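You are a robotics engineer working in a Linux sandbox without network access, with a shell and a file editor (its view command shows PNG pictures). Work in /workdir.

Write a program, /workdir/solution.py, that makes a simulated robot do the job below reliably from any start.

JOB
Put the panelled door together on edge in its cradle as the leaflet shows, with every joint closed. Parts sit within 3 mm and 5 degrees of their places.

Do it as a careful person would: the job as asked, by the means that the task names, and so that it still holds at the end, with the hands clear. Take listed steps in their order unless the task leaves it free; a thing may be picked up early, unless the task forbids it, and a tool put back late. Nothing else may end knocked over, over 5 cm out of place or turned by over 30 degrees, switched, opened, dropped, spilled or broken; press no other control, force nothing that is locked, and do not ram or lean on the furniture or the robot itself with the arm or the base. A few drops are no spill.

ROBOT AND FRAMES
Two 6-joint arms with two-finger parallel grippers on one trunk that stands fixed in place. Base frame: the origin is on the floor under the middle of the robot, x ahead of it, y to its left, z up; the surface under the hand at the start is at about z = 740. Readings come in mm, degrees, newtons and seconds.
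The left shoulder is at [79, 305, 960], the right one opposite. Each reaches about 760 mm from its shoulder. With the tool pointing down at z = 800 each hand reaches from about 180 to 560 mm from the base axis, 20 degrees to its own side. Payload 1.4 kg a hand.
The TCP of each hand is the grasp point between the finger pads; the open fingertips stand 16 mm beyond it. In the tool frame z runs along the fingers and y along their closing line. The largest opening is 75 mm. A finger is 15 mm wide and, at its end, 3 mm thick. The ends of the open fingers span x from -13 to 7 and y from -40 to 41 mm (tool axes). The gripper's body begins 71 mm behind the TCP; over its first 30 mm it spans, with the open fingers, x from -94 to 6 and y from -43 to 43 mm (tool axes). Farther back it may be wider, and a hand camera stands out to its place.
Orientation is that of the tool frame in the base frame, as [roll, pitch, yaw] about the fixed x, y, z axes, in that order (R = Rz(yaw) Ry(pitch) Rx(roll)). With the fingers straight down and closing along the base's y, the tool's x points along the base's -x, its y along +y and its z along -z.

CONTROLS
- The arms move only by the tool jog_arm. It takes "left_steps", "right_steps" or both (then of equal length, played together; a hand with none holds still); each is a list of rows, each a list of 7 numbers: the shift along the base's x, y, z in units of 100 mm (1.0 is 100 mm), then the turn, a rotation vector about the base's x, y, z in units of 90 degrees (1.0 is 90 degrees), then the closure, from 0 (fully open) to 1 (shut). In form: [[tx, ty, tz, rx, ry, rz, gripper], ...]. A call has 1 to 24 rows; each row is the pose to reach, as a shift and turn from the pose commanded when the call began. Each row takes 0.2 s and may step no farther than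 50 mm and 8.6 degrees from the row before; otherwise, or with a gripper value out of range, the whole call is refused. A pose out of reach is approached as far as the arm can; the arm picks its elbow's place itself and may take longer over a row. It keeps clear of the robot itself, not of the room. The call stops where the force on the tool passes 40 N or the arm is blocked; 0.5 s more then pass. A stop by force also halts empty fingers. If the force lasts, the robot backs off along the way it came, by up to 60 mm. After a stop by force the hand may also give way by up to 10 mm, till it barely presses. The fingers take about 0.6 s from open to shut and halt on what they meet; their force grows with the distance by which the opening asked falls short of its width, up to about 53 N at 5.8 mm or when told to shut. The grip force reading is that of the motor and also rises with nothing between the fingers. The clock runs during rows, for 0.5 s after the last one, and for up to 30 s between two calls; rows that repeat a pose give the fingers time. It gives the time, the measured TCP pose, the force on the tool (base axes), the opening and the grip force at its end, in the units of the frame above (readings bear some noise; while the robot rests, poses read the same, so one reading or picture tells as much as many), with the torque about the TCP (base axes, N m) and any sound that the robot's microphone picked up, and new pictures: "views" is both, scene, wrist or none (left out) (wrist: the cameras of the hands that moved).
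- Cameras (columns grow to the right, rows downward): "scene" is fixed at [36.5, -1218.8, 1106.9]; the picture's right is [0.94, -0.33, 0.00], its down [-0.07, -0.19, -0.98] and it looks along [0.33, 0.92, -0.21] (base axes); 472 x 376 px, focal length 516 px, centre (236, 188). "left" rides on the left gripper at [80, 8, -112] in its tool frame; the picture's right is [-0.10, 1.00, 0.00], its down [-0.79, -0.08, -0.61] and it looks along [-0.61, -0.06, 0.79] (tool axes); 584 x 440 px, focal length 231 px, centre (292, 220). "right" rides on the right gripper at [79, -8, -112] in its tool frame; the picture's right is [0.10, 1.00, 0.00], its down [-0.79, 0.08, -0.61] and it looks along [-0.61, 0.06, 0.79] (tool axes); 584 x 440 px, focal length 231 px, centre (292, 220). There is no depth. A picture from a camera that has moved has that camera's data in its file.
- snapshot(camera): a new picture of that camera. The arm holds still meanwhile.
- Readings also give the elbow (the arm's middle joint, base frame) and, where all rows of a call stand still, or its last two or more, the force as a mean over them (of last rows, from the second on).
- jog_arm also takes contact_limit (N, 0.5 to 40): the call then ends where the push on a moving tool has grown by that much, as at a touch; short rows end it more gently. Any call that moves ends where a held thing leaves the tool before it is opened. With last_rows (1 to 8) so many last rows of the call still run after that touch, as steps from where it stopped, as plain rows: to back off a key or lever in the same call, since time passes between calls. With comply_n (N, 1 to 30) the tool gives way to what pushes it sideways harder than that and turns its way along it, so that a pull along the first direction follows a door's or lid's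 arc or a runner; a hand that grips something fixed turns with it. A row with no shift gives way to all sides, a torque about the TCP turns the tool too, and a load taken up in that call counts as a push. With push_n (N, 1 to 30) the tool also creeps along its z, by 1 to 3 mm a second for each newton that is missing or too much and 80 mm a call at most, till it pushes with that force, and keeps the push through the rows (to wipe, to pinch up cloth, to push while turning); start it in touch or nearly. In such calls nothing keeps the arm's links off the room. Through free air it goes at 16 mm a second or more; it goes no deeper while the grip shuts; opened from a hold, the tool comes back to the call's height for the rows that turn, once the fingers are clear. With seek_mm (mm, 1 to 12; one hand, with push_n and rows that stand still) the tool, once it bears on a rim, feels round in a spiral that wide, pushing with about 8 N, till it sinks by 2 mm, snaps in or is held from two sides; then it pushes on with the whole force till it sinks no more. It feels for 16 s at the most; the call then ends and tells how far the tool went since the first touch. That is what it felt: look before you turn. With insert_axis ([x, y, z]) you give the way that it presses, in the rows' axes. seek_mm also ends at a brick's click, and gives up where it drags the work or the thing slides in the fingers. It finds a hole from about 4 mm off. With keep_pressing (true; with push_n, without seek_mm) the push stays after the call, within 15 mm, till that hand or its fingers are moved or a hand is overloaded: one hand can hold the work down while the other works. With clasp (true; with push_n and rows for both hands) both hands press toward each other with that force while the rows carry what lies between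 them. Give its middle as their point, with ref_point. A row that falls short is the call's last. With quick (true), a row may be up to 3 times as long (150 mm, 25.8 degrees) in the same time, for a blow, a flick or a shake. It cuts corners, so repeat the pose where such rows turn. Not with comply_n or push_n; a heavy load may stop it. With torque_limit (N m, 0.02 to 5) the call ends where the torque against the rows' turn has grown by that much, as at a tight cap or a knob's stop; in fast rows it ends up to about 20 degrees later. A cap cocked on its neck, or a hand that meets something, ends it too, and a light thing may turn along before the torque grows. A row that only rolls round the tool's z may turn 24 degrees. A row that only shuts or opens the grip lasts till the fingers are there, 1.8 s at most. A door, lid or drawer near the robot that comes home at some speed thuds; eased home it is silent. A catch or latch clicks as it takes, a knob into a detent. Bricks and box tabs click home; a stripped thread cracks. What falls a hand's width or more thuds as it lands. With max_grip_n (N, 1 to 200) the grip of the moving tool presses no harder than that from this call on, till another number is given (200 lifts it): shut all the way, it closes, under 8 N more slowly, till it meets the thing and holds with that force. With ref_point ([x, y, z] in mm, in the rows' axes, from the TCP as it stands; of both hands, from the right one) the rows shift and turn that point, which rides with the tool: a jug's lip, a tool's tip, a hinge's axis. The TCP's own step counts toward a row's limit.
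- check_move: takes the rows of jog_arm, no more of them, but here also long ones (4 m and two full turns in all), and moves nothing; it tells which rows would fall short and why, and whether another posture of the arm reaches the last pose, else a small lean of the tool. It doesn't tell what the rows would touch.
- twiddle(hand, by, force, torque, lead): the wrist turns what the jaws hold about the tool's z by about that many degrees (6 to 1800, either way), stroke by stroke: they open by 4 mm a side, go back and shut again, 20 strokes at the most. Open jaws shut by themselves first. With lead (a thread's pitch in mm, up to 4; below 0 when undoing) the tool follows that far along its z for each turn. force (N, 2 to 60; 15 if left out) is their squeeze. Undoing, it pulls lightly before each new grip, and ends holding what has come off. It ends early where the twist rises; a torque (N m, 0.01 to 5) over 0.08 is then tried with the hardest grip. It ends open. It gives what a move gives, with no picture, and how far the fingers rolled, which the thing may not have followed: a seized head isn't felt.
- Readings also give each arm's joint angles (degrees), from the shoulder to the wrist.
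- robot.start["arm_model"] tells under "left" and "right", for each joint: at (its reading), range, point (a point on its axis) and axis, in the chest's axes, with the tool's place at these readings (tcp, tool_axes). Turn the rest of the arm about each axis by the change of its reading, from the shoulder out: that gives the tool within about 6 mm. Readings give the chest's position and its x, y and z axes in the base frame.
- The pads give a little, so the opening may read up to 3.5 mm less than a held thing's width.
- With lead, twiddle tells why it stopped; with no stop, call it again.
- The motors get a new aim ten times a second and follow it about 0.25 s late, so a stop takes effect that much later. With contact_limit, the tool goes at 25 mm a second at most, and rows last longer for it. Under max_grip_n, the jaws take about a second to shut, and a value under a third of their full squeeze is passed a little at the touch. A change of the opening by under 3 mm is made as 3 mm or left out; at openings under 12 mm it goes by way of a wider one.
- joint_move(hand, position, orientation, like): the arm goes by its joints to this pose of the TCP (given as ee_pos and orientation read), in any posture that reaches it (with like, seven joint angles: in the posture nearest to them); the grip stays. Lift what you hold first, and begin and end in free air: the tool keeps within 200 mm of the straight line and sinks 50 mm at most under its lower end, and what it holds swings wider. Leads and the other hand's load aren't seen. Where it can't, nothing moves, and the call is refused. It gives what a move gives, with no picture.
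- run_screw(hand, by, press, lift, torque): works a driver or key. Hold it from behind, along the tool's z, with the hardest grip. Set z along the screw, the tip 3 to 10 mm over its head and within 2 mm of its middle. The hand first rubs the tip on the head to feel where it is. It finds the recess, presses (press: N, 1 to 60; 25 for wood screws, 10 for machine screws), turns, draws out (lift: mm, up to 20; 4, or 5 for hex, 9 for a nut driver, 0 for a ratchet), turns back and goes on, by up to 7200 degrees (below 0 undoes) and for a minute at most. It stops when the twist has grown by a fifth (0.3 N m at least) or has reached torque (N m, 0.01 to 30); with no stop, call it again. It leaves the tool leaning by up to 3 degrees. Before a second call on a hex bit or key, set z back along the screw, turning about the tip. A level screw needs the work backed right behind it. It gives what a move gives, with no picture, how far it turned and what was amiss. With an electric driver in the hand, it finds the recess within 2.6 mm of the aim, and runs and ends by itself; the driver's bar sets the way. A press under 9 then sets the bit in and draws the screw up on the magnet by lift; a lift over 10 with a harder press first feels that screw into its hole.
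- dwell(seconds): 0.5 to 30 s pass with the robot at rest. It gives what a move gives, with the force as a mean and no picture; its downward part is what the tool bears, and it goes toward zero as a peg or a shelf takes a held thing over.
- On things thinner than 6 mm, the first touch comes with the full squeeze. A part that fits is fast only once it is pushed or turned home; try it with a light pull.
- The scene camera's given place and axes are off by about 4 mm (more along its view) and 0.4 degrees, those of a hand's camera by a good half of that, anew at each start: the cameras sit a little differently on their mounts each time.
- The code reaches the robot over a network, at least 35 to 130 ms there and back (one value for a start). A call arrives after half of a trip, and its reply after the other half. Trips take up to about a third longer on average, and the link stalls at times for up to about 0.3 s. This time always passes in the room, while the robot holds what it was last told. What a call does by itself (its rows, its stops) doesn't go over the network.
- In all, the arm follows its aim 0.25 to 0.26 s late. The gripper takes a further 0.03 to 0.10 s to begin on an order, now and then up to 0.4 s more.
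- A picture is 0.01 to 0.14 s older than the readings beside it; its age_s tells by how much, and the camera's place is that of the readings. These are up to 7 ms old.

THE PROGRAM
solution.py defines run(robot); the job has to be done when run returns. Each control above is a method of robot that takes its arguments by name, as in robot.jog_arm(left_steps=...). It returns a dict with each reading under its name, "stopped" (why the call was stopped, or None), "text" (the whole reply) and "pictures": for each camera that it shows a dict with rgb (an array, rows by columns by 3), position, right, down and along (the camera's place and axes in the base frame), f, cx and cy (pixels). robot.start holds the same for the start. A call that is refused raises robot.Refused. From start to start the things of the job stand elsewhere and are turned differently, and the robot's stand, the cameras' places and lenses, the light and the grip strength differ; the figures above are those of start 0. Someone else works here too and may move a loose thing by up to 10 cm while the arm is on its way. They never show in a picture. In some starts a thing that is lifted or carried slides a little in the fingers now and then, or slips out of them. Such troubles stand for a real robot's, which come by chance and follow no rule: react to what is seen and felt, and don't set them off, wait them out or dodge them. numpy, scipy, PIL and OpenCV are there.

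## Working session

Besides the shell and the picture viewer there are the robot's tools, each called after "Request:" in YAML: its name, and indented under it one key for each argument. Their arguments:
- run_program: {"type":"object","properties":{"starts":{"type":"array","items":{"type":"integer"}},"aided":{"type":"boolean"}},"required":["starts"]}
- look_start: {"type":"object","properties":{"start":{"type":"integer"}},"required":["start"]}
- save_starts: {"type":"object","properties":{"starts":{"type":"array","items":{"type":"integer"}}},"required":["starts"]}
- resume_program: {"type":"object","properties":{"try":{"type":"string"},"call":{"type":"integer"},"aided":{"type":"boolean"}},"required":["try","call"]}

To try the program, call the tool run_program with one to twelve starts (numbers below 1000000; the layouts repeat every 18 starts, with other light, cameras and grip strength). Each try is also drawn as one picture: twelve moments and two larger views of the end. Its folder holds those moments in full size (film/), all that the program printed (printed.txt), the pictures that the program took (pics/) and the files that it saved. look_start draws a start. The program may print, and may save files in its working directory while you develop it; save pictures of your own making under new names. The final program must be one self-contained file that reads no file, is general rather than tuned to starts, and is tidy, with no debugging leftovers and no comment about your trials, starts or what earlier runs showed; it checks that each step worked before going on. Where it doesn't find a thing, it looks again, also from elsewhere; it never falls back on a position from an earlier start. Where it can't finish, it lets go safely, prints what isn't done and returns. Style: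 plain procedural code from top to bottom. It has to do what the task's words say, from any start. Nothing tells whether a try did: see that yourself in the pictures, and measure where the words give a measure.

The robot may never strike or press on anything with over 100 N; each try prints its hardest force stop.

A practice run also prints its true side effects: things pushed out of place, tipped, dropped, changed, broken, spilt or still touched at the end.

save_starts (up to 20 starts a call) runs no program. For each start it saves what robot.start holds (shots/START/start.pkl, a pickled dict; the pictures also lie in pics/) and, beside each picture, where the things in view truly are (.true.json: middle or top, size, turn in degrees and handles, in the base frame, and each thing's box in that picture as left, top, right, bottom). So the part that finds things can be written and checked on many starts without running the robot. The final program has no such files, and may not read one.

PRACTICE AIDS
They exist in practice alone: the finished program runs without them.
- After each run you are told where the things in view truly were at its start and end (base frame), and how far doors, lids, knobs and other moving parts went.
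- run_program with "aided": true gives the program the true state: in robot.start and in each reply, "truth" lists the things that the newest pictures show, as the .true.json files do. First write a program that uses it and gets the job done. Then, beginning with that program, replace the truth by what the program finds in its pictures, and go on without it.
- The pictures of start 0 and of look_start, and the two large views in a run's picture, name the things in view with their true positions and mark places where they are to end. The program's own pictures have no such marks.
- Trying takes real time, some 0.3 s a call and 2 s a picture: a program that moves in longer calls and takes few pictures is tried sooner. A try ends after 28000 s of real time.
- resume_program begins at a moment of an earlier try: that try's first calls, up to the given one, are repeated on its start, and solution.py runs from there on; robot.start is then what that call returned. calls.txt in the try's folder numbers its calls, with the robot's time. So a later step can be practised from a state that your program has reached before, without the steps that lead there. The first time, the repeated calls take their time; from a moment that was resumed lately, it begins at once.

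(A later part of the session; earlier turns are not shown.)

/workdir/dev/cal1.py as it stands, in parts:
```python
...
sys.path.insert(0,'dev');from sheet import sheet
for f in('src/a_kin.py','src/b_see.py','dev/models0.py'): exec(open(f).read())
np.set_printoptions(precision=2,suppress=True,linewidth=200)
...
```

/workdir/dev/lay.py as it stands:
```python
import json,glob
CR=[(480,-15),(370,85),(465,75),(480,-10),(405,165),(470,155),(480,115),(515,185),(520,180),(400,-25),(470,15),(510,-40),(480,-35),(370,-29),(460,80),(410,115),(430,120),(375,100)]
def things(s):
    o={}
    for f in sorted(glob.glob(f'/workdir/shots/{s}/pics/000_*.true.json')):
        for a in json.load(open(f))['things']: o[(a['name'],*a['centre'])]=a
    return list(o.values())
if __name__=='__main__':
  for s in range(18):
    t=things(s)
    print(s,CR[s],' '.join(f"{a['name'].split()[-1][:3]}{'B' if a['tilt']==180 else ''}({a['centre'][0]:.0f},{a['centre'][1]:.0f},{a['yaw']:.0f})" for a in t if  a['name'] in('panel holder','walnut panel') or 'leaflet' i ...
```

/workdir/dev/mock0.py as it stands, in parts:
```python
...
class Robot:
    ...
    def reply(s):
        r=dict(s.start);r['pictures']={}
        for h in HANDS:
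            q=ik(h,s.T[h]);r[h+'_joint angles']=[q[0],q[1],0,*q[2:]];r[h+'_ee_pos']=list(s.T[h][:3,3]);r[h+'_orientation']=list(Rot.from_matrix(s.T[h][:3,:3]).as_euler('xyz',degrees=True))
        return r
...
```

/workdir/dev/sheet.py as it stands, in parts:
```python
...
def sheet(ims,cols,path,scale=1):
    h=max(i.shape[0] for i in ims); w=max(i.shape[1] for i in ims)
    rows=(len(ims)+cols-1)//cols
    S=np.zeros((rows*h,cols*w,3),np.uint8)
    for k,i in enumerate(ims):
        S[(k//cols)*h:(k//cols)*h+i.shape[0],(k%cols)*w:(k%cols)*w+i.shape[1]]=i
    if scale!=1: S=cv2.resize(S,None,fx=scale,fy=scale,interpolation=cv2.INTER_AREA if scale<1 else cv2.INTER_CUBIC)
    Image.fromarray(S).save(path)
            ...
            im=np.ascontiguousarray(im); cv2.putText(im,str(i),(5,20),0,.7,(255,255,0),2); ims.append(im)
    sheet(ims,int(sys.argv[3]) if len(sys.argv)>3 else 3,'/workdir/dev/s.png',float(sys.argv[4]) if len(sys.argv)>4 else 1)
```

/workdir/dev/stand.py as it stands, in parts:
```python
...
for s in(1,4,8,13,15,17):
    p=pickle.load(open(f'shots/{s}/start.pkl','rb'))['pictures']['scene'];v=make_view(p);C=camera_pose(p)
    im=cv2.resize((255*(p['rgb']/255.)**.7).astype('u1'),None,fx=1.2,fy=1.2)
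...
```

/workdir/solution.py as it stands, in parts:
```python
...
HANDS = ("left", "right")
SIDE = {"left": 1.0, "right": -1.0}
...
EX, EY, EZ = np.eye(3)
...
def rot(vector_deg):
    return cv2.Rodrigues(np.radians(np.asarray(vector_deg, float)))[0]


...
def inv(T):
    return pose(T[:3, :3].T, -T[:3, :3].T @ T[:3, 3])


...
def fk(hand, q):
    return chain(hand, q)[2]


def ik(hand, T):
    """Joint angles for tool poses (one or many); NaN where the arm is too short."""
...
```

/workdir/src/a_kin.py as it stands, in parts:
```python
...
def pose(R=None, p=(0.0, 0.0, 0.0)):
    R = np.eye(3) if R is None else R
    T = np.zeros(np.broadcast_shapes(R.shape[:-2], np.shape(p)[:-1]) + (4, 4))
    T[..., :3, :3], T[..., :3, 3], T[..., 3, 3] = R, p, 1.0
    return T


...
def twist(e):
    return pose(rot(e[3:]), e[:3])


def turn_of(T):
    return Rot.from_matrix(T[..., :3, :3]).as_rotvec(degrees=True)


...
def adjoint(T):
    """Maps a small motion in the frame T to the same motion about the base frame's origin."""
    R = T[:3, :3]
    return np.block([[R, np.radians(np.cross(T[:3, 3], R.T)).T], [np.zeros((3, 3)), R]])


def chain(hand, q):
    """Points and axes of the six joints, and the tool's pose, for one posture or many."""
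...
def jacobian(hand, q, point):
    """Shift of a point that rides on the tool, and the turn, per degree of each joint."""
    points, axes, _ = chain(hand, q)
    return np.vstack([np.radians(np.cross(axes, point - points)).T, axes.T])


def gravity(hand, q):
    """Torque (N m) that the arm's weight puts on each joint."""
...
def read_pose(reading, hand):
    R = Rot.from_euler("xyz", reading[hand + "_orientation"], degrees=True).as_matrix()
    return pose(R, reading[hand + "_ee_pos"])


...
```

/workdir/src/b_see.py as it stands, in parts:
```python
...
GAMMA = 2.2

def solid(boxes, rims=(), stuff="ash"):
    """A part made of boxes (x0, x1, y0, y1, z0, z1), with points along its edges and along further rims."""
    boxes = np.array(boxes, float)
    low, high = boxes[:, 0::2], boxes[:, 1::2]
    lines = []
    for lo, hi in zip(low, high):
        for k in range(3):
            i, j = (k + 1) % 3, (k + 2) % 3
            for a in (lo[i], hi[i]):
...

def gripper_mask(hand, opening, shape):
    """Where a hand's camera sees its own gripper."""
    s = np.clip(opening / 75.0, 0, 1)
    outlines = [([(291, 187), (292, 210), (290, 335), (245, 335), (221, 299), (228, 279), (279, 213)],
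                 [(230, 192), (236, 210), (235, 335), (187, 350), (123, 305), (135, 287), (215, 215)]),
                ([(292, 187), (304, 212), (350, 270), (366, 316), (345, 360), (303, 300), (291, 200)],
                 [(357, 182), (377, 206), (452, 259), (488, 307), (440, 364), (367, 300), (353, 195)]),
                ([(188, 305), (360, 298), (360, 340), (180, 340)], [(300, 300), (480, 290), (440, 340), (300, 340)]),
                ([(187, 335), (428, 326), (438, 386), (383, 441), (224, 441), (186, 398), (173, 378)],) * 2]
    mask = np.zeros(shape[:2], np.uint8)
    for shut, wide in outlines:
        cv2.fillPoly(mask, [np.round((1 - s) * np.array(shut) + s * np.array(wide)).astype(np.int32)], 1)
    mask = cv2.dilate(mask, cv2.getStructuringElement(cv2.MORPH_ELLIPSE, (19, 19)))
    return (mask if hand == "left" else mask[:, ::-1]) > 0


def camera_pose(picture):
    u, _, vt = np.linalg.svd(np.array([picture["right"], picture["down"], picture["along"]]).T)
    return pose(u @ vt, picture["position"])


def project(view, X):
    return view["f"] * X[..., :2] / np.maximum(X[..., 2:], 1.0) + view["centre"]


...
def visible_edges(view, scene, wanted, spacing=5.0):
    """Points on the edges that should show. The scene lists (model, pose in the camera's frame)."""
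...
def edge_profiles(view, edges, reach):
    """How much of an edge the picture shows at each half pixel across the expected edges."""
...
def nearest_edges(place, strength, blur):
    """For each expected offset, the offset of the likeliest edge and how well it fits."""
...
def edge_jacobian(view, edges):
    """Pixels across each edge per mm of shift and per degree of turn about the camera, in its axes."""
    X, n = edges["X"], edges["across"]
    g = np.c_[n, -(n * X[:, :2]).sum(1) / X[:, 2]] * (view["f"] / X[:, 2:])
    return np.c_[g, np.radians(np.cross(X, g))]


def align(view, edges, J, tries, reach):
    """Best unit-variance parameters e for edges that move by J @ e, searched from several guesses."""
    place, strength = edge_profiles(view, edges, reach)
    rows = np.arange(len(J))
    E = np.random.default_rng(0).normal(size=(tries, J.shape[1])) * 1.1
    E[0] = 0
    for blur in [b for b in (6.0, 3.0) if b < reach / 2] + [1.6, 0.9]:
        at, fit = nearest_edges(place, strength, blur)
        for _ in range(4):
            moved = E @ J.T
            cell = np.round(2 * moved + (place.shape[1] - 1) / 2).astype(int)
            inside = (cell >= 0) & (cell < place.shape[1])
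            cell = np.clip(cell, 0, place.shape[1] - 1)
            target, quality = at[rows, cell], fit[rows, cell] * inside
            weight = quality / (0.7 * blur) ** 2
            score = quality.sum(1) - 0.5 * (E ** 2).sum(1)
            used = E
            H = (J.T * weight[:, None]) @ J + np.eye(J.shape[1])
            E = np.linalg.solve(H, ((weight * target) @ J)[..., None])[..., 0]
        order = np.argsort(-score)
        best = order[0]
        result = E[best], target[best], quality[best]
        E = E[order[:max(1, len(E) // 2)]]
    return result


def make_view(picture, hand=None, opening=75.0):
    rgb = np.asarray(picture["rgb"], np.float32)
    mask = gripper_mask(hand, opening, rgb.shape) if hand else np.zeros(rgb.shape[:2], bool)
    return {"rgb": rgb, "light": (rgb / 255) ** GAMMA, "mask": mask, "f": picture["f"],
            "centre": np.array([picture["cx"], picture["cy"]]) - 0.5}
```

```bash
cd /workdir; python3 - <<'E'
s=open('src/b_see.py').read()
a=s.index('def solid(');b=s.index('def gripper_mask')
s=s[:a]+'''def blocks(boxes, stuff="robot"):
    """A body made of boxes (x0, x1, y0, y1, z0, z1)."""
    boxes = np.array(boxes, float).reshape(-1, 3, 2)
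    return {"low": boxes.min(-1), "high": boxes.max(-1), "stuff": stuff}


def solid(boxes, stuff, rims=(), blunt=np.inf):
    """A body with points along its edges and along further rims, none farther than blunt from z = 0."""
    model = blocks(boxes, stuff)
    lines = [(np.array(a, float), np.array(b, float), False) for a, b in rims]
    for low, high in zip(model["low"], model["high"]):
        for k in range(3):
            for a, b in ((low, low), (low, high), (high, low), (high, high)):
                corner = np.where(np.arange(3) == (k + 1) % 3, a, b)
                lines.append((np.where(np.arange(3) == k, low, corner), np.where(np.arange(3) == k, high, corner), True))
    found = []
    for start, end, boxed in lines:
        length = np.linalg.norm(end - start)
        t = (end - start) / length
        s = np.arange(0.5, length, 1.0)
        P = start + s[:, None] * t
        keep = np.abs(P[:, 2]) < blunt
        if boxed:
            u, v = np.roll(t, 1) * 0.02, np.roll(t, 2) * 0.02
            Q = P[:, None, None] + np.array([u + v, u - v, v - u, -u - v])[:, None]
            keep &= np.all((Q > model["low"]) & (Q < model["high"]), -1).any(-1).sum(-1) % 2 == 1
        found.append((P[keep], np.tile(t, (keep.sum(), 1)), np.minimum(s, length - s)[keep]))
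    model["points"], model["tangents"], model["room"] = (np.concatenate(a) for a in zip(*found))
    return model


'''+s[b:]
a=s.index('def align(');b=s.index('def make_view')
s=s[:a]+'''def align(view, edges, J, known, tries, reach):
    """The best change of unit-variance parameters, now at known, for edges that move by J per unit of them."""
    place, strength = edge_profiles(view, edges, reach)
    rows = np.arange(len(J))
    spread = np.percentile(np.linalg.norm(J, axis=1), 80)
    E = np.random.default_rng(0).normal(size=(tries, J.shape[1])) * min(1.1, reach / 2.5 / spread)
    E[0] = 0
    for blur in [b for b in (6.0, 3.0) if b < reach / 2] + [1.6, 0.9]:
        at, fit = nearest_edges(place, strength, blur)
        for _ in range(4):
            cell = np.round(2 * E @ J.T + (place.shape[1] - 1) / 2).astype(int)
            inside = (cell >= 0) & (cell < place.shape[1])
            cell = np.clip(cell, 0, place.shape[1] - 1)
            target, quality = at[rows, cell], fit[rows, cell] * inside
            weight = quality / (0.7 * blur) ** 2
            score = quality.sum(1) - 0.5 * ((E + known) ** 2).sum(1)
            H = (J.T * weight[:, None]) @ J + np.eye(J.shape[1])
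            E = np.linalg.solve(H, ((weight * target) @ J - known)[..., None])[..., 0]
        order = np.argsort(-score)
        result = E[order[0]], H[order[0]], quality[order[0]]
        E = E[order[:max(1, len(E) // 2)]]
    return result


def sample(view, image, X):
    """An image's values at points of the camera's frame, and whether the camera sees there."""
    uv = project(view, X).astype(np.float32).reshape(-1, X.shape[-2], 2)
    values = cv2.remap(image, uv, None, cv2.INTER_LINEAR)
    hidden = cv2.remap(view["mask"].astype(np.uint8), uv, None, cv2.INTER_NEAREST, borderValue=1)
    return values.reshape(X.shape[:-1] + image.shape[2:]), (hidden.reshape(X.shape[:-1]) == 0) & (X[..., 2] > 10)
'''
open('src/b_see.py','w').write(s)
E
cat > src/c_world.py <<'E'


# ---------------------------------------------------------------- the things, and what is known of them and the arms

TABLE = 740.0
BOTH = (1, -1)
STILE_RIMS = [((x * half, s * y0, 18), (x * half, s * y1, 18)) for x in BOTH for s in BOTH
              for half, y0, y1 in ((4.2, 0, 8.5), (3.3, 8.5, 112), (4.2, 112, 132))]
STILE_RIMS += [((-4.2, s * 132, 18), (4.2, s * 132, 18)) for s in BOTH]
MODELS = {
    "cradle": solid([(-40, 40, -170, 170, 0, 12)] + [(-26, 26, s * 140.5, s * 156, 12, 34) for s in BOTH]
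                    + [(x * 10.5, x * 26, s * 96, s * 140.5, 12, 34) for x in BOTH for s in BOTH], "beech"),
    "stile": solid([(-10, 10, -140, 140, -18, 18)], "ash", STILE_RIMS),
    "rail": solid([(-10, 10, -18, 18, -69, 69)] + [(-4, 4, -10, 10, s * 69, s * 87) for s in BOTH], "ash",
                  [((x * 3.3, -18, -69), (x * 3.3, -18, 69)) for x in BOTH], 85),
    "muntin": solid([(-10, 10, -16, 16, -69, 69)] + [(-4, 4, -8.5, 8.5, s * 69, s * 87) for s in BOTH], "ash",
                    [((x * 3.3, s * 16, -69), (x * 3.3, s * 16, 69)) for x in BOTH for s in BOTH], 85),
    "panel": solid([(-3, 3, -50, 50, -75, 75), (-5.5, 5.5, -36, 36, -58, 58)], "walnut"),
    "holder": solid([(-48, 48, -65, 65, 0, 25)], "beech"),
    "leaflet": solid([(0, 1, -210, 210, 0, 305)], "paper"),
}
KINDS = {"cradle": "cradle", "bottom stile": "stile", "top stile": "stile", "first rail": "rail", "second rail": "rail",
         "muntin": "muntin", "holder": "holder", "first panel": "panel", "second panel": "panel", "leaflet": "leaflet"}

# Each arm's errors: joint offsets, backlash, scatter from move to move, bending per N m, its foot, its camera.
OFFSET, PLAY, WOBBLE, BENDING, FOOT, MOUNT = (slice(6 * k, 6 * k + 6) for k in range(6))
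ARM_MEAN = np.r_[np.zeros(6), -0.15, -0.04, 0, 0, -0.1, -0.1, np.zeros(6), 0, 0.02, 0, 0.3, 0.2, 0, np.zeros(12)]
ARM_SIGMA = np.r_[[1.8] * 6, [0.08] * 6, 0.05, 0.05, 0.06, 0.08, 0.08, 0.08, 0, 0.05, 0.05, 0.25, 0.25, 0,
                  3, 3, 3, 1.0, 1.0, 0, 2, 2, 3, 0.25, 0.25, 0.25]
ARM_AT = {"left": np.arange(36), "right": np.arange(36, 72)}
THING_AT = {name: np.arange(6) + 72 + 6 * k for k, name in enumerate(KINDS)}
STATES = 72 + 6 * len(KINDS)
STIFFNESS = np.radians([80.0, 80.0, 80.0, 10.0, 10.0, 10.0])
FRICTION = np.array([0.35, 1.0, 0.95, 0.8, 0.7, 0.75])


def new_state(robot):
    S = SimpleNamespace(robot=robot, things={}, arms={}, done=[], x=np.zeros(STATES), P=np.zeros((STATES, STATES)))
    for hand in HANDS:
        at = ARM_AT[hand]
        S.x[at], S.P[at, at] = ARM_MEAN, ARM_SIGMA ** 2
        q = ik(hand, read_pose(robot.start, hand))
        S.arms[hand] = SimpleNamespace(q=q, aim=q, side=np.zeros(6), lag={1: FRICTION.copy(), -1: -FRICTION},
                                       closure=0.0, width=robot.start[hand + "_width"], holds=None)
    return S


def take_readings(S, reply):
    for hand, arm in S.arms.items():
        q = ik(hand, read_pose(reply, hand))
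        if np.abs(q - arm.q).max() > 0.25:
            at = ARM_AT[hand][WOBBLE]
            S.x[at] = S.P[at] = S.P[:, at] = 0
            S.P[at, at] = ARM_SIGMA[WOBBLE] ** 2
        arm.q, arm.width = q, reply[hand + "_width"]


def foot_pose(S, hand):
    foot = pose(None, (60.0, 300.0 * SIDE[hand], 900.0))
    return foot @ twist(S.x[ARM_AT[hand]][FOOT]) @ inv(foot), foot


def bent(S, hand, q):
    """True joint angles for these readings."""
    errors = S.x[ARM_AT[hand]]
    return q + errors[OFFSET] + errors[BENDING] * gravity(hand, q)


def solve(S, hand, T):
    """The joint readings at which the tool truly has these poses."""
    true = ik(hand, inv(foot_pose(S, hand)[0]) @ T)
    return 2 * true - bent(S, hand, true)


def strain(S, hand):
    """Torque (N m) with which each joint presses on the work."""
    arm = S.arms[hand]
    beyond = arm.aim - arm.q
    return STIFFNESS * (beyond - np.clip(beyond, -1.3 * FRICTION, 1.3 * FRICTION))


def hand_state(S, hand):
    """The tool's true pose, and how it moves with each error."""
    arm, at = S.arms[hand], ARM_AT[hand]
    errors = S.x[at]
    load = gravity(hand, arm.q) - strain(S, hand)
    q = arm.q + errors[OFFSET] + errors[PLAY] * arm.side + errors[WOBBLE] + errors[BENDING] * load
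    base, foot = foot_pose(S, hand)
    J = adjoint(base) @ jacobian(hand, q, np.zeros(3))
    rows = np.zeros((6, STATES))
    rows[:, at[:30]] = np.hstack([J, J * arm.side, J, J * load, adjoint(foot)])
    return base @ fk(hand, q), rows


def thing_state(S, name):
    thing = S.things[name]
    T, rows = hand_state(S, thing.hand) if thing.hand else (pose(), np.zeros((6, STATES)))
    T = T @ thing.T @ twist(S.x[THING_AT[name]])
    rows[:, THING_AT[name]] = adjoint(T)
    return T, rows


def camera_state(S, view):
    T, rows = hand_state(S, view["hand"])
    at = ARM_AT[view["hand"]][MOUNT]
    T = T @ view["mount"] @ twist(S.x[at])
    rows[:, at] = adjoint(T)
    return T, rows


def hand_pose(S, hand):
    return hand_state(S, hand)[0]


def where(S, name):
    return thing_state(S, name)[0]


def loosen(S, name, sigma, frame=None):
    """Allows for an unknown shift and turn of a thing, in the given frame or in base axes about its middle."""
    T = where(S, name)
    A = adjoint(inv(T) @ (pose(None, T[:3, 3]) if frame is None else frame)) * sigma
    S.P[np.ix_(THING_AT[name], THING_AT[name])] += A @ A.T


def define(S, name, T, sigma, rows=0.0, hand=None, frame=None):
    """Gives a thing a pose whose error follows the rows, and is otherwise as large as sigma."""
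    carrier, carried = hand_state(S, hand) if hand else (pose(), np.zeros((6, STATES)))
    F = np.eye(STATES)
    F[THING_AT[name]] = adjoint(inv(T)) @ (rows - carried)
    S.P, S.x[THING_AT[name]] = F @ S.P @ F.T, 0
    S.things[name] = SimpleNamespace(T=inv(carrier) @ T, hand=hand)
    loosen(S, name, sigma, frame)


def arm_bodies(S, hand):
    """An arm as boxes: gripper, wrist, forearm and upper arm."""
    arm = S.arms[hand]
    points, axes, T = chain(hand, bent(S, hand, arm.q))
    base = foot_pose(S, hand)[0]
    steps = ((-14, 7, 2, 17), (-28, 12, -12, 2), (-48, 17, -26, -12), (-72, 22, -42, -26), (-94, 28, -71, -42))
    boxes = [(x, 8, s * arm.width / 2, s * (arm.width / 2 + y), z0, z1) for x, y, z0, z1 in steps for s in BOTH]
    boxes += [(-94, 8, -48, 48, -101, -61), (-79, -9, -36, 36, -200, -101), (-9, 105, -24, 24, -141, -106)]
    bodies = [(blocks(boxes), base @ T)]
    for k in (3, 2, 1):
        along = points[k + 1] - points[k]
        length = np.linalg.norm(along)
        R = np.array([along / length, axes[1], np.cross(along / length, axes[1])]).T
        bodies.append((blocks([(-35, length + 35, -45, 45, -40, 40)]), base @ pose(R, points[k])))
    return bodies


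def scene_from(S, view, C):
    """The known things, then the other arm, in the frame of the camera at C."""
    bodies = [(MODELS[KINDS[name]], where(S, name)) for name in S.things] + arm_bodies(S, OTHER[view["hand"]])
    return [(model, inv(C) @ T) for model, T in bodies]


def fit(S, view, names, limit=40):
    """Fits the named things to a picture. Gives the new x and P, and each thing's count and quality of edges."""
    start, order = S.x, list(S.things)
    values, vectors = np.linalg.eigh(S.P)
    root, e = vectors * np.sqrt(np.maximum(values, 0)), np.zeros(STATES)
    result = start, S.P, {}
    for step in range(5):
        C, camera_rows = camera_state(S, view)
        edges = visible_edges(view, scene_from(S, view, C), [order.index(name) for name in names], 5.0 if step else 7.0)
        if len(edges["uv"]) < 10:
            break
        pixels, A = edge_jacobian(view, edges) @ adjoint(inv(C)), np.zeros((len(edges["uv"]), STATES))
        for name in names:
            own = edges["thing"] == order.index(name)
            A[own] = pixels[own] @ ((thing_state(S, name)[1] - camera_rows) @ root)
        values, vectors = np.linalg.eigh(A.T @ A)
        V = vectors[:, -max(1, (values > 0.02).sum()):]
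        reach = int(np.clip(3 * np.percentile(np.linalg.norm(A, axis=1), 80), 4, (limit, 8, 4, 4, 4)[step]))
        change, H, quality = align(view, edges, A @ V, e @ V, 1 if reach == 4 else reach ** 2 // 6, reach)
        e = V @ (e @ V + change)
        S.x = start + root @ e
        gain = root @ V
        seen = {name: quality[edges["thing"] == order.index(name)] for name in names}
        result = (S.x, S.P - gain @ (np.eye(len(H)) - np.linalg.inv(H)) @ gain.T,
                  {name: (len(q), q.mean()) for name, q in seen.items() if len(q)})
        if step and np.abs(A @ V @ change).max() < 0.7:
            break
    S.x = start
    return result


def make_view(reply, hand):
    picture = reply["pictures"][hand]
    rgb = np.asarray(picture["rgb"], np.float32)
    return {"rgb": rgb, "light": (rgb / 255) ** GAMMA, "mask": gripper_mask(hand, reply[hand + "_width"], rgb.shape),
            "f": picture["f"], "centre": np.array([picture["cx"], picture["cy"]]) - 0.5, "hand": hand,
            "mount": inv(read_pose(reply, hand)) @ camera_pose(picture)}
E
cat > dev/base.py <<'E'
import pickle,json,sys,time,glob,os
sys.path.insert(0,'/workdir/dev');from sheet import sheet
from lay import CR,things
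for _f in sorted(glob.glob('/workdir/src/*.py')): exec(compile(open(_f).read(),_f,'exec'))
np.set_printoptions(precision=2,suppress=True,linewidth=200)
def truth_world(s,ts=None):
    W={'cradle':pose(None,(*CR[s%18],740))};n={'rail':0,'panel':0};A=rot(-90*EZ)
    for t in ts or things(s%18):
        R=rot(t['yaw']*EZ);c=t['centre']
        if t['name']=='ash stile': W['top stile' if t['tilt']>90 else 'bottom stile']=pose(R@rot(t['tilt']*EX)@A,c)
        if t['name']=='ash muntin': W['muntin']=pose(R@rot(90*EX)@A,c)
        if t['name']=='ash rail':
            T=pose(R@rot(90*EX)@A,c)
            if T[1,1]<0: T=T@pose(rot(180*EZ))
            W[('first','second')[n['rail']]+' rail']=T;n['rail']+=1
        if t['name']=='walnut panel': W[('first','second')[n['panel']]+' panel']=pose(R@A,c);n['panel']+=1
    if 'second panel' in W:
        a,b=W['first panel'],W['second panel'];W['holder']=pose(a[:3,:3],(*(a[:2,3]+b[:2,3])/2,740))
    return W
def overlay(S,view,names=None,s=2,gam=.8):
    C=camera_state(S,view)[0];order=list(S.things)
    ed=visible_edges(view,scene_from(S,view,C),[order.index(n) for n in names or order],4)
    im=cv2.resize((255*(view['rgb']/255)**gam).astype('u1'),None,fx=s,fy=s,interpolation=cv2.INTER_CUBIC)
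    if len(ed['uv']):
        pl,st=edge_profiles(view,ed,4);q=nearest_edges(pl,st,.9)[1][:,(pl.shape[1]-1)//2]
        for uv,k in zip(ed['uv'],q): cv2.circle(im,tuple(np.round(((uv+.5)*s-.5)*16).astype(int)),12,(0,255,255) if k>.3 else (255,0,0),-1,cv2.LINE_AA,4)
    return np.ascontiguousarray(im[::-1,::-1])
E
cat > dev/t2.py <<'E'
exec(open('/workdir/dev/base.py').read())
ims=[]
for s in range(18):
    st=pickle.load(open(f'shots/{s}/start.pkl','rb'));W=truth_world(s)
    for h in HANDS:
        S=new_state(SimpleNamespace(start=st));take_readings(S,st)
        for n,T in W.items(): define(S,n,T,(12,12,.1,.1,.1,.5) if n=='cradle' else (.5,.5,.2,.2,.2,.4))
        v=make_view(st,h);t=time.time();C0=camera_state(S,v)[0]
        S.x,S.P,q=fit(S,v,[n for n in W if n!='cradle']);t=time.time()-t
        S.x,S.P,q2=fit(S,v,['cradle']);C=camera_state(S,v)[0]
        print(s,h,f'{t:.2f}s',C[:3,3]-C0[:3,3],turn_of(C@inv(C0)),' '.join(f'{k[:3]}{k[-3:]}:{a}/{b:.2f}' for k,(a,b) in {**q,**q2}.items()),where(S,'cradle')[:2,3])
        if s in(0,5,12): ims.append(overlay(S,v,s=1.1))
sheet(ims,3,'dev/s.png')
E
timeout 500 python3 dev/t2.py
```

```text
0 left 0.06s [3.83 5.52 4.67] [-1.92  2.53 -2.03] botile:24/0.76 topile:85/0.64 firnel:3/0.49 secnel:6/0.37 holder:22/0.81 cradle:181/0.81 [469.72 -29.81]
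0 right 0.16s [-0.04  1.29  4.14] [ 0.9   0.72 -1.44] botile:38/0.89 topile:64/0.80 firail:101/0.43 secail:71/0.70 muntin:103/0.56 firnel:33/0.52 holder:21/0.91 cradle:144/0.82 [469.53 -29.59]
1 left 0.06s [-3.49 -1.1  -1.01] [ 2.18 -1.38 -0.2 ] botile:86/0.82 topile:101/0.88 holder:3/0.36 cradle:201/0.81 [370.06  69.54]
1 right 0.30s [-5.08  9.33 -0.41] [-0.28 -2.61 -3.99] botile:177/0.77 firail:138/0.46 secail:91/0.84 muntin:51/1.10 firnel:82/0.42 secnel:64/0.57 holder:52/0.84 cradle:251/0.67 [369.77  70.14]
2 left 0.37s [0.84 2.65 3.17] [ 2.07  0.86 -0.49] botile:155/0.94 topile:140/0.77 firail:79/0.79 secail:33/0.72 muntin:116/0.76 firnel:121/0.42 secnel:60/0.44 holder:37/0.60 cradle:116/0.81 [470.12  70.36]
2 right 0.14s [-2.21 -1.16 -7.12] [ 1.97 -3.44  2.08] botile:111/0.76 topile:24/0.86 firail:100/0.45 secail:82/0.80 muntin:79/0.68 firnel:22/0.42 holder:13/0.88 cradle:143/0.76 [470.35  70.24]
3 left 0.05s [-6.82 -1.73  3.46] [-1.2  -2.27  2.31] botile:102/0.82 topile:46/1.03 firnel:11/0.28 secnel:14/0.47 holder:24/0.66 cradle:193/0.51 [469.85  -0.37]
3 right 0.16s [ 0.58 -2.99 -2.29] [ 1.37 -1.2  -0.62] botile:132/0.86 topile:35/0.77 firail:107/0.59 secail:63/0.76 muntin:55/0.95 firnel:50/0.37 secnel:16/0.28 holder:43/0.88 cradle:215/0.84 [470.17 -29.51]
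4 left 0.17s [4.18 5.66 5.86] [ 0.31  1.64 -0.38] botile:181/0.81 topile:121/0.77 firail:78/0.81 secail:72/0.86 muntin:97/0.65 firnel:27/0.52 holder:16/0.83 cradle:182/0.71 [419.88 170.3 ]
4 right 0.16s [-1.05  1.97  1.41] [-1.62 -0.9  -2.36] firail:102/0.75 secail:107/0.68 muntin:120/0.79 firnel:106/0.57 secnel:43/0.62 holder:37/0.81 cradle:56/0.85 [419.27 170.5 ]
5 left 0.11s [-1.21 -1.12  1.88] [-1.23  0.02  2.41] botile:100/0.86 topile:50/0.74 firail:73/0.78 secail:60/0.77 muntin:102/0.66 firnel:3/0.42 holder:12/0.81 cradle:106/0.84 [469.97 170.7 ]
5 right 0.12s [ 1.47 -2.24  0.85] [-0.94 -0.66  1.13] botile:85/0.81 firail:108/0.75 secail:2/0.65 muntin:99/0.66 firnel:70/0.48 secnel:44/0.52 holder:18/0.89 cradle:88/0.77 [469.33 170.77]
6 left 0.10s [ 0.53  0.91 -0.88] [ 0.02  0.08 -0.91] botile:10/0.75 topile:74/0.64 firail:24/0.61 muntin:22/0.45 firnel:88/0.43 secnel:71/0.44 holder:41/0.77 cradle:126/0.83 [470.2  120.17]
6 right 0.17s [-8.88 -3.91 -3.93] [-2.77 -3.33 -1.37] botile:52/0.60 firail:103/0.71 secail:50/0.84 muntin:108/0.68 firnel:84/0.45 secnel:46/0.41 holder:30/0.89 cradle:91/0.76 [469.34 119.99]
7 left 0.10s [ 3.19  2.61 -1.52] [ 2.52  0.76 -1.43] botile:131/0.66 topile:101/0.75 firail:40/0.81 secail:44/0.72 muntin:83/0.64 firnel:4/0.64 secnel:2/0.08 cradle:74/0.87 [520.03 170.57]
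7 right 0.07s [ 6.    2.75 -1.06] [ 1.4   0.98 -1.23] firail:76/0.70 secail:17/0.57 muntin:72/0.67 firnel:47/0.55 secnel:35/0.64 cradle:96/0.77 [519.2  170.17]
8 left 0.15s [9.23 4.38 1.07] [2.88 2.58 0.79] botile:155/0.79 topile:98/0.81 firail:20/0.67 secail:72/0.80 muntin:95/0.63 firnel:43/0.54 secnel:38/0.48 holder:13/0.78 cradle:92/0.81 [520.11 170.22]
8 right 0.08s [10.71  5.1   0.19] [ 4.5   3.41 -0.43] botile:89/0.81 firail:60/0.51 secail:41/0.56 muntin:81/0.58 cradle:128/0.71 [520.54 169.67]
9 left 0.22s [-2.76  8.79  3.07] [ 1.54 -0.12 -2.71] botile:107/0.79 topile:149/0.80 firail:75/0.74 secail:55/0.59 muntin:111/0.59 firnel:59/0.55 secnel:33/0.53 holder:18/0.87 cradle:139/0.78 [419.93 -29.89]
9 right 0.19s [ 8.42  5.2  -1.42] [ 1.66  2.04 -5.15] botile:123/0.85 topile:13/0.92 firail:123/0.61 secail:89/0.72 muntin:112/0.65 firnel:63/0.50 secnel:3/0.72 holder:34/0.91 cradle:207/0.74 [419.84 -29.55]
10 left 0.14s [ 7.09 11.6   7.08] [ 1.53  2.81 -0.63] botile:178/0.82 topile:102/0.79 firail:43/0.61 secail:66/0.72 muntin:100/0.60 firnel:24/0.49 secnel:23/0.50 holder:2/0.00 cradle:82/0.81 [470.43  19.82]
10 right 0.17s [-11.29  -1.02  -8.64] [ 0.09 -5.94  1.13] botile:124/0.73 firail:108/0.56 secail:54/0.67 muntin:63/0.91 firnel:74/0.47 secnel:20/0.42 holder:40/0.90 cradle:193/0.80 [470.12  20.48]
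11 left 0.07s [-0.26 -2.9   6.51] [-0.83  0.45  2.26] botile:196/0.86 topile:64/0.67 secnel:1/0.73 holder:15/0.87 cradle:166/0.80 [520.39 -29.9 ]
11 right 0.12s [-0.24 -3.47  1.87] [1.87 0.66 0.61] botile:114/0.81 topile:31/0.79 firail:105/0.60 secail:37/0.77 muntin:99/0.69 firnel:33/0.46 holder:37/0.86 cradle:127/0.87 [519.91 -29.71]
12 left 0.14s [6.49 4.99 0.74] [ 0.64  0.48 -1.12] botile:117/0.80 topile:92/0.85 firail:67/0.72 secail:45/0.71 muntin:112/0.68 firnel:29/0.71 secnel:17/0.46 cradle:119/0.47 [470.07 -42.93]
12 right 0.07s [4.08 6.33 3.83] [ 2.6   2.62 -1.26] firail:109/0.73 secail:66/0.54 muntin:87/0.65 secnel:11/0.93 holder:2/0.83 cradle:150/0.46 [470.43 -40.05]
13 left 0.29s [-2.23 -5.53 -6.22] [ 0.4  -2.58  0.38] botile:197/0.77 topile:96/0.76 firail:105/0.79 secail:30/0.77 muntin:155/0.70 firnel:115/0.39 secnel:66/0.36 holder:51/0.65 cradle:224/0.83 [370.34 -29.39]
13 right 0.19s [-1.35 -1.01  1.79] [-0.03  0.99  1.16] botile:36/0.81 topile:3/0.96 firail:124/0.52 secail:96/0.83 muntin:122/0.97 firnel:69/0.33 secnel:54/0.65 holder:41/0.91 cradle:191/0.77 [370.09 -29.64]
14 left 0.12s [2.83 2.24 0.31] [-0.27 -0.02 -1.93] botile:121/0.92 topile:107/0.92 firnel:83/0.46 secnel:69/0.52 holder:40/0.63 cradle:157/0.80 [470.24  69.74]
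14 right 0.13s [ 1.33 -6.65  0.86] [0.3  0.68 3.23] botile:146/0.82 topile:17/0.71 firail:128/0.44 secail:73/0.71 muntin:61/0.92 firnel:25/0.43 holder:31/0.79 cradle:139/0.76 [469.71  70.49]
15 left 0.20s [2.42 3.81 1.33] [ 1.63  0.61 -1.12] botile:107/0.84 topile:128/0.79 firail:98/0.84 secail:55/0.69 muntin:102/0.71 firnel:34/0.60 secnel:21/0.43 holder:18/0.87 cradle:170/0.76 [420.32 120.06]
15 right 0.17s [ 3.54 -5.16  2.44] [-0.83  1.22  1.98] botile:129/0.75 topile:25/0.84 firail:61/0.90 secail:66/0.73 muntin:62/0.58 firnel:78/0.38 secnel:39/0.66 holder:46/0.84 cradle:182/0.66 [419.95 120.71]
16 left 0.28s [ 5.7  -3.11  2.42] [2.68 1.31 2.71] botile:220/0.80 topile:119/0.88 firail:79/0.74 secail:73/0.79 muntin:103/0.68 firnel:63/0.52 secnel:32/0.47 holder:32/0.82 cradle:174/0.81 [420.11 120.69]
16 right 0.12s [4.51 1.07 4.03] [3.26 2.28 3.1 ] botile:6/0.97 firail:102/0.67 secail:8/0.44 muntin:108/0.61 firnel:3/0.17 secnel:12/0.67 holder:4/1.00 cradle:124/0.79 [420.33 120.64]
17 left 0.21s [-6.4  -1.86 -1.36] [ 2.79 -1.83 -0.92] botile:19/0.86 topile:111/0.77 firail:103/0.78 muntin:105/0.76 firnel:122/0.52 secnel:50/0.62 holder:43/0.84 cradle:295/0.69 [369.86 120.96]
17 right 0.14s [-1.99  4.37  1.63] [-1.44 -0.1  -2.99] firail:138/0.72 secail:83/0.59 muntin:97/0.66 firnel:72/0.49 secnel:43/0.54 holder:24/0.83 cradle:81/0.75 [368.97 119.98]
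```

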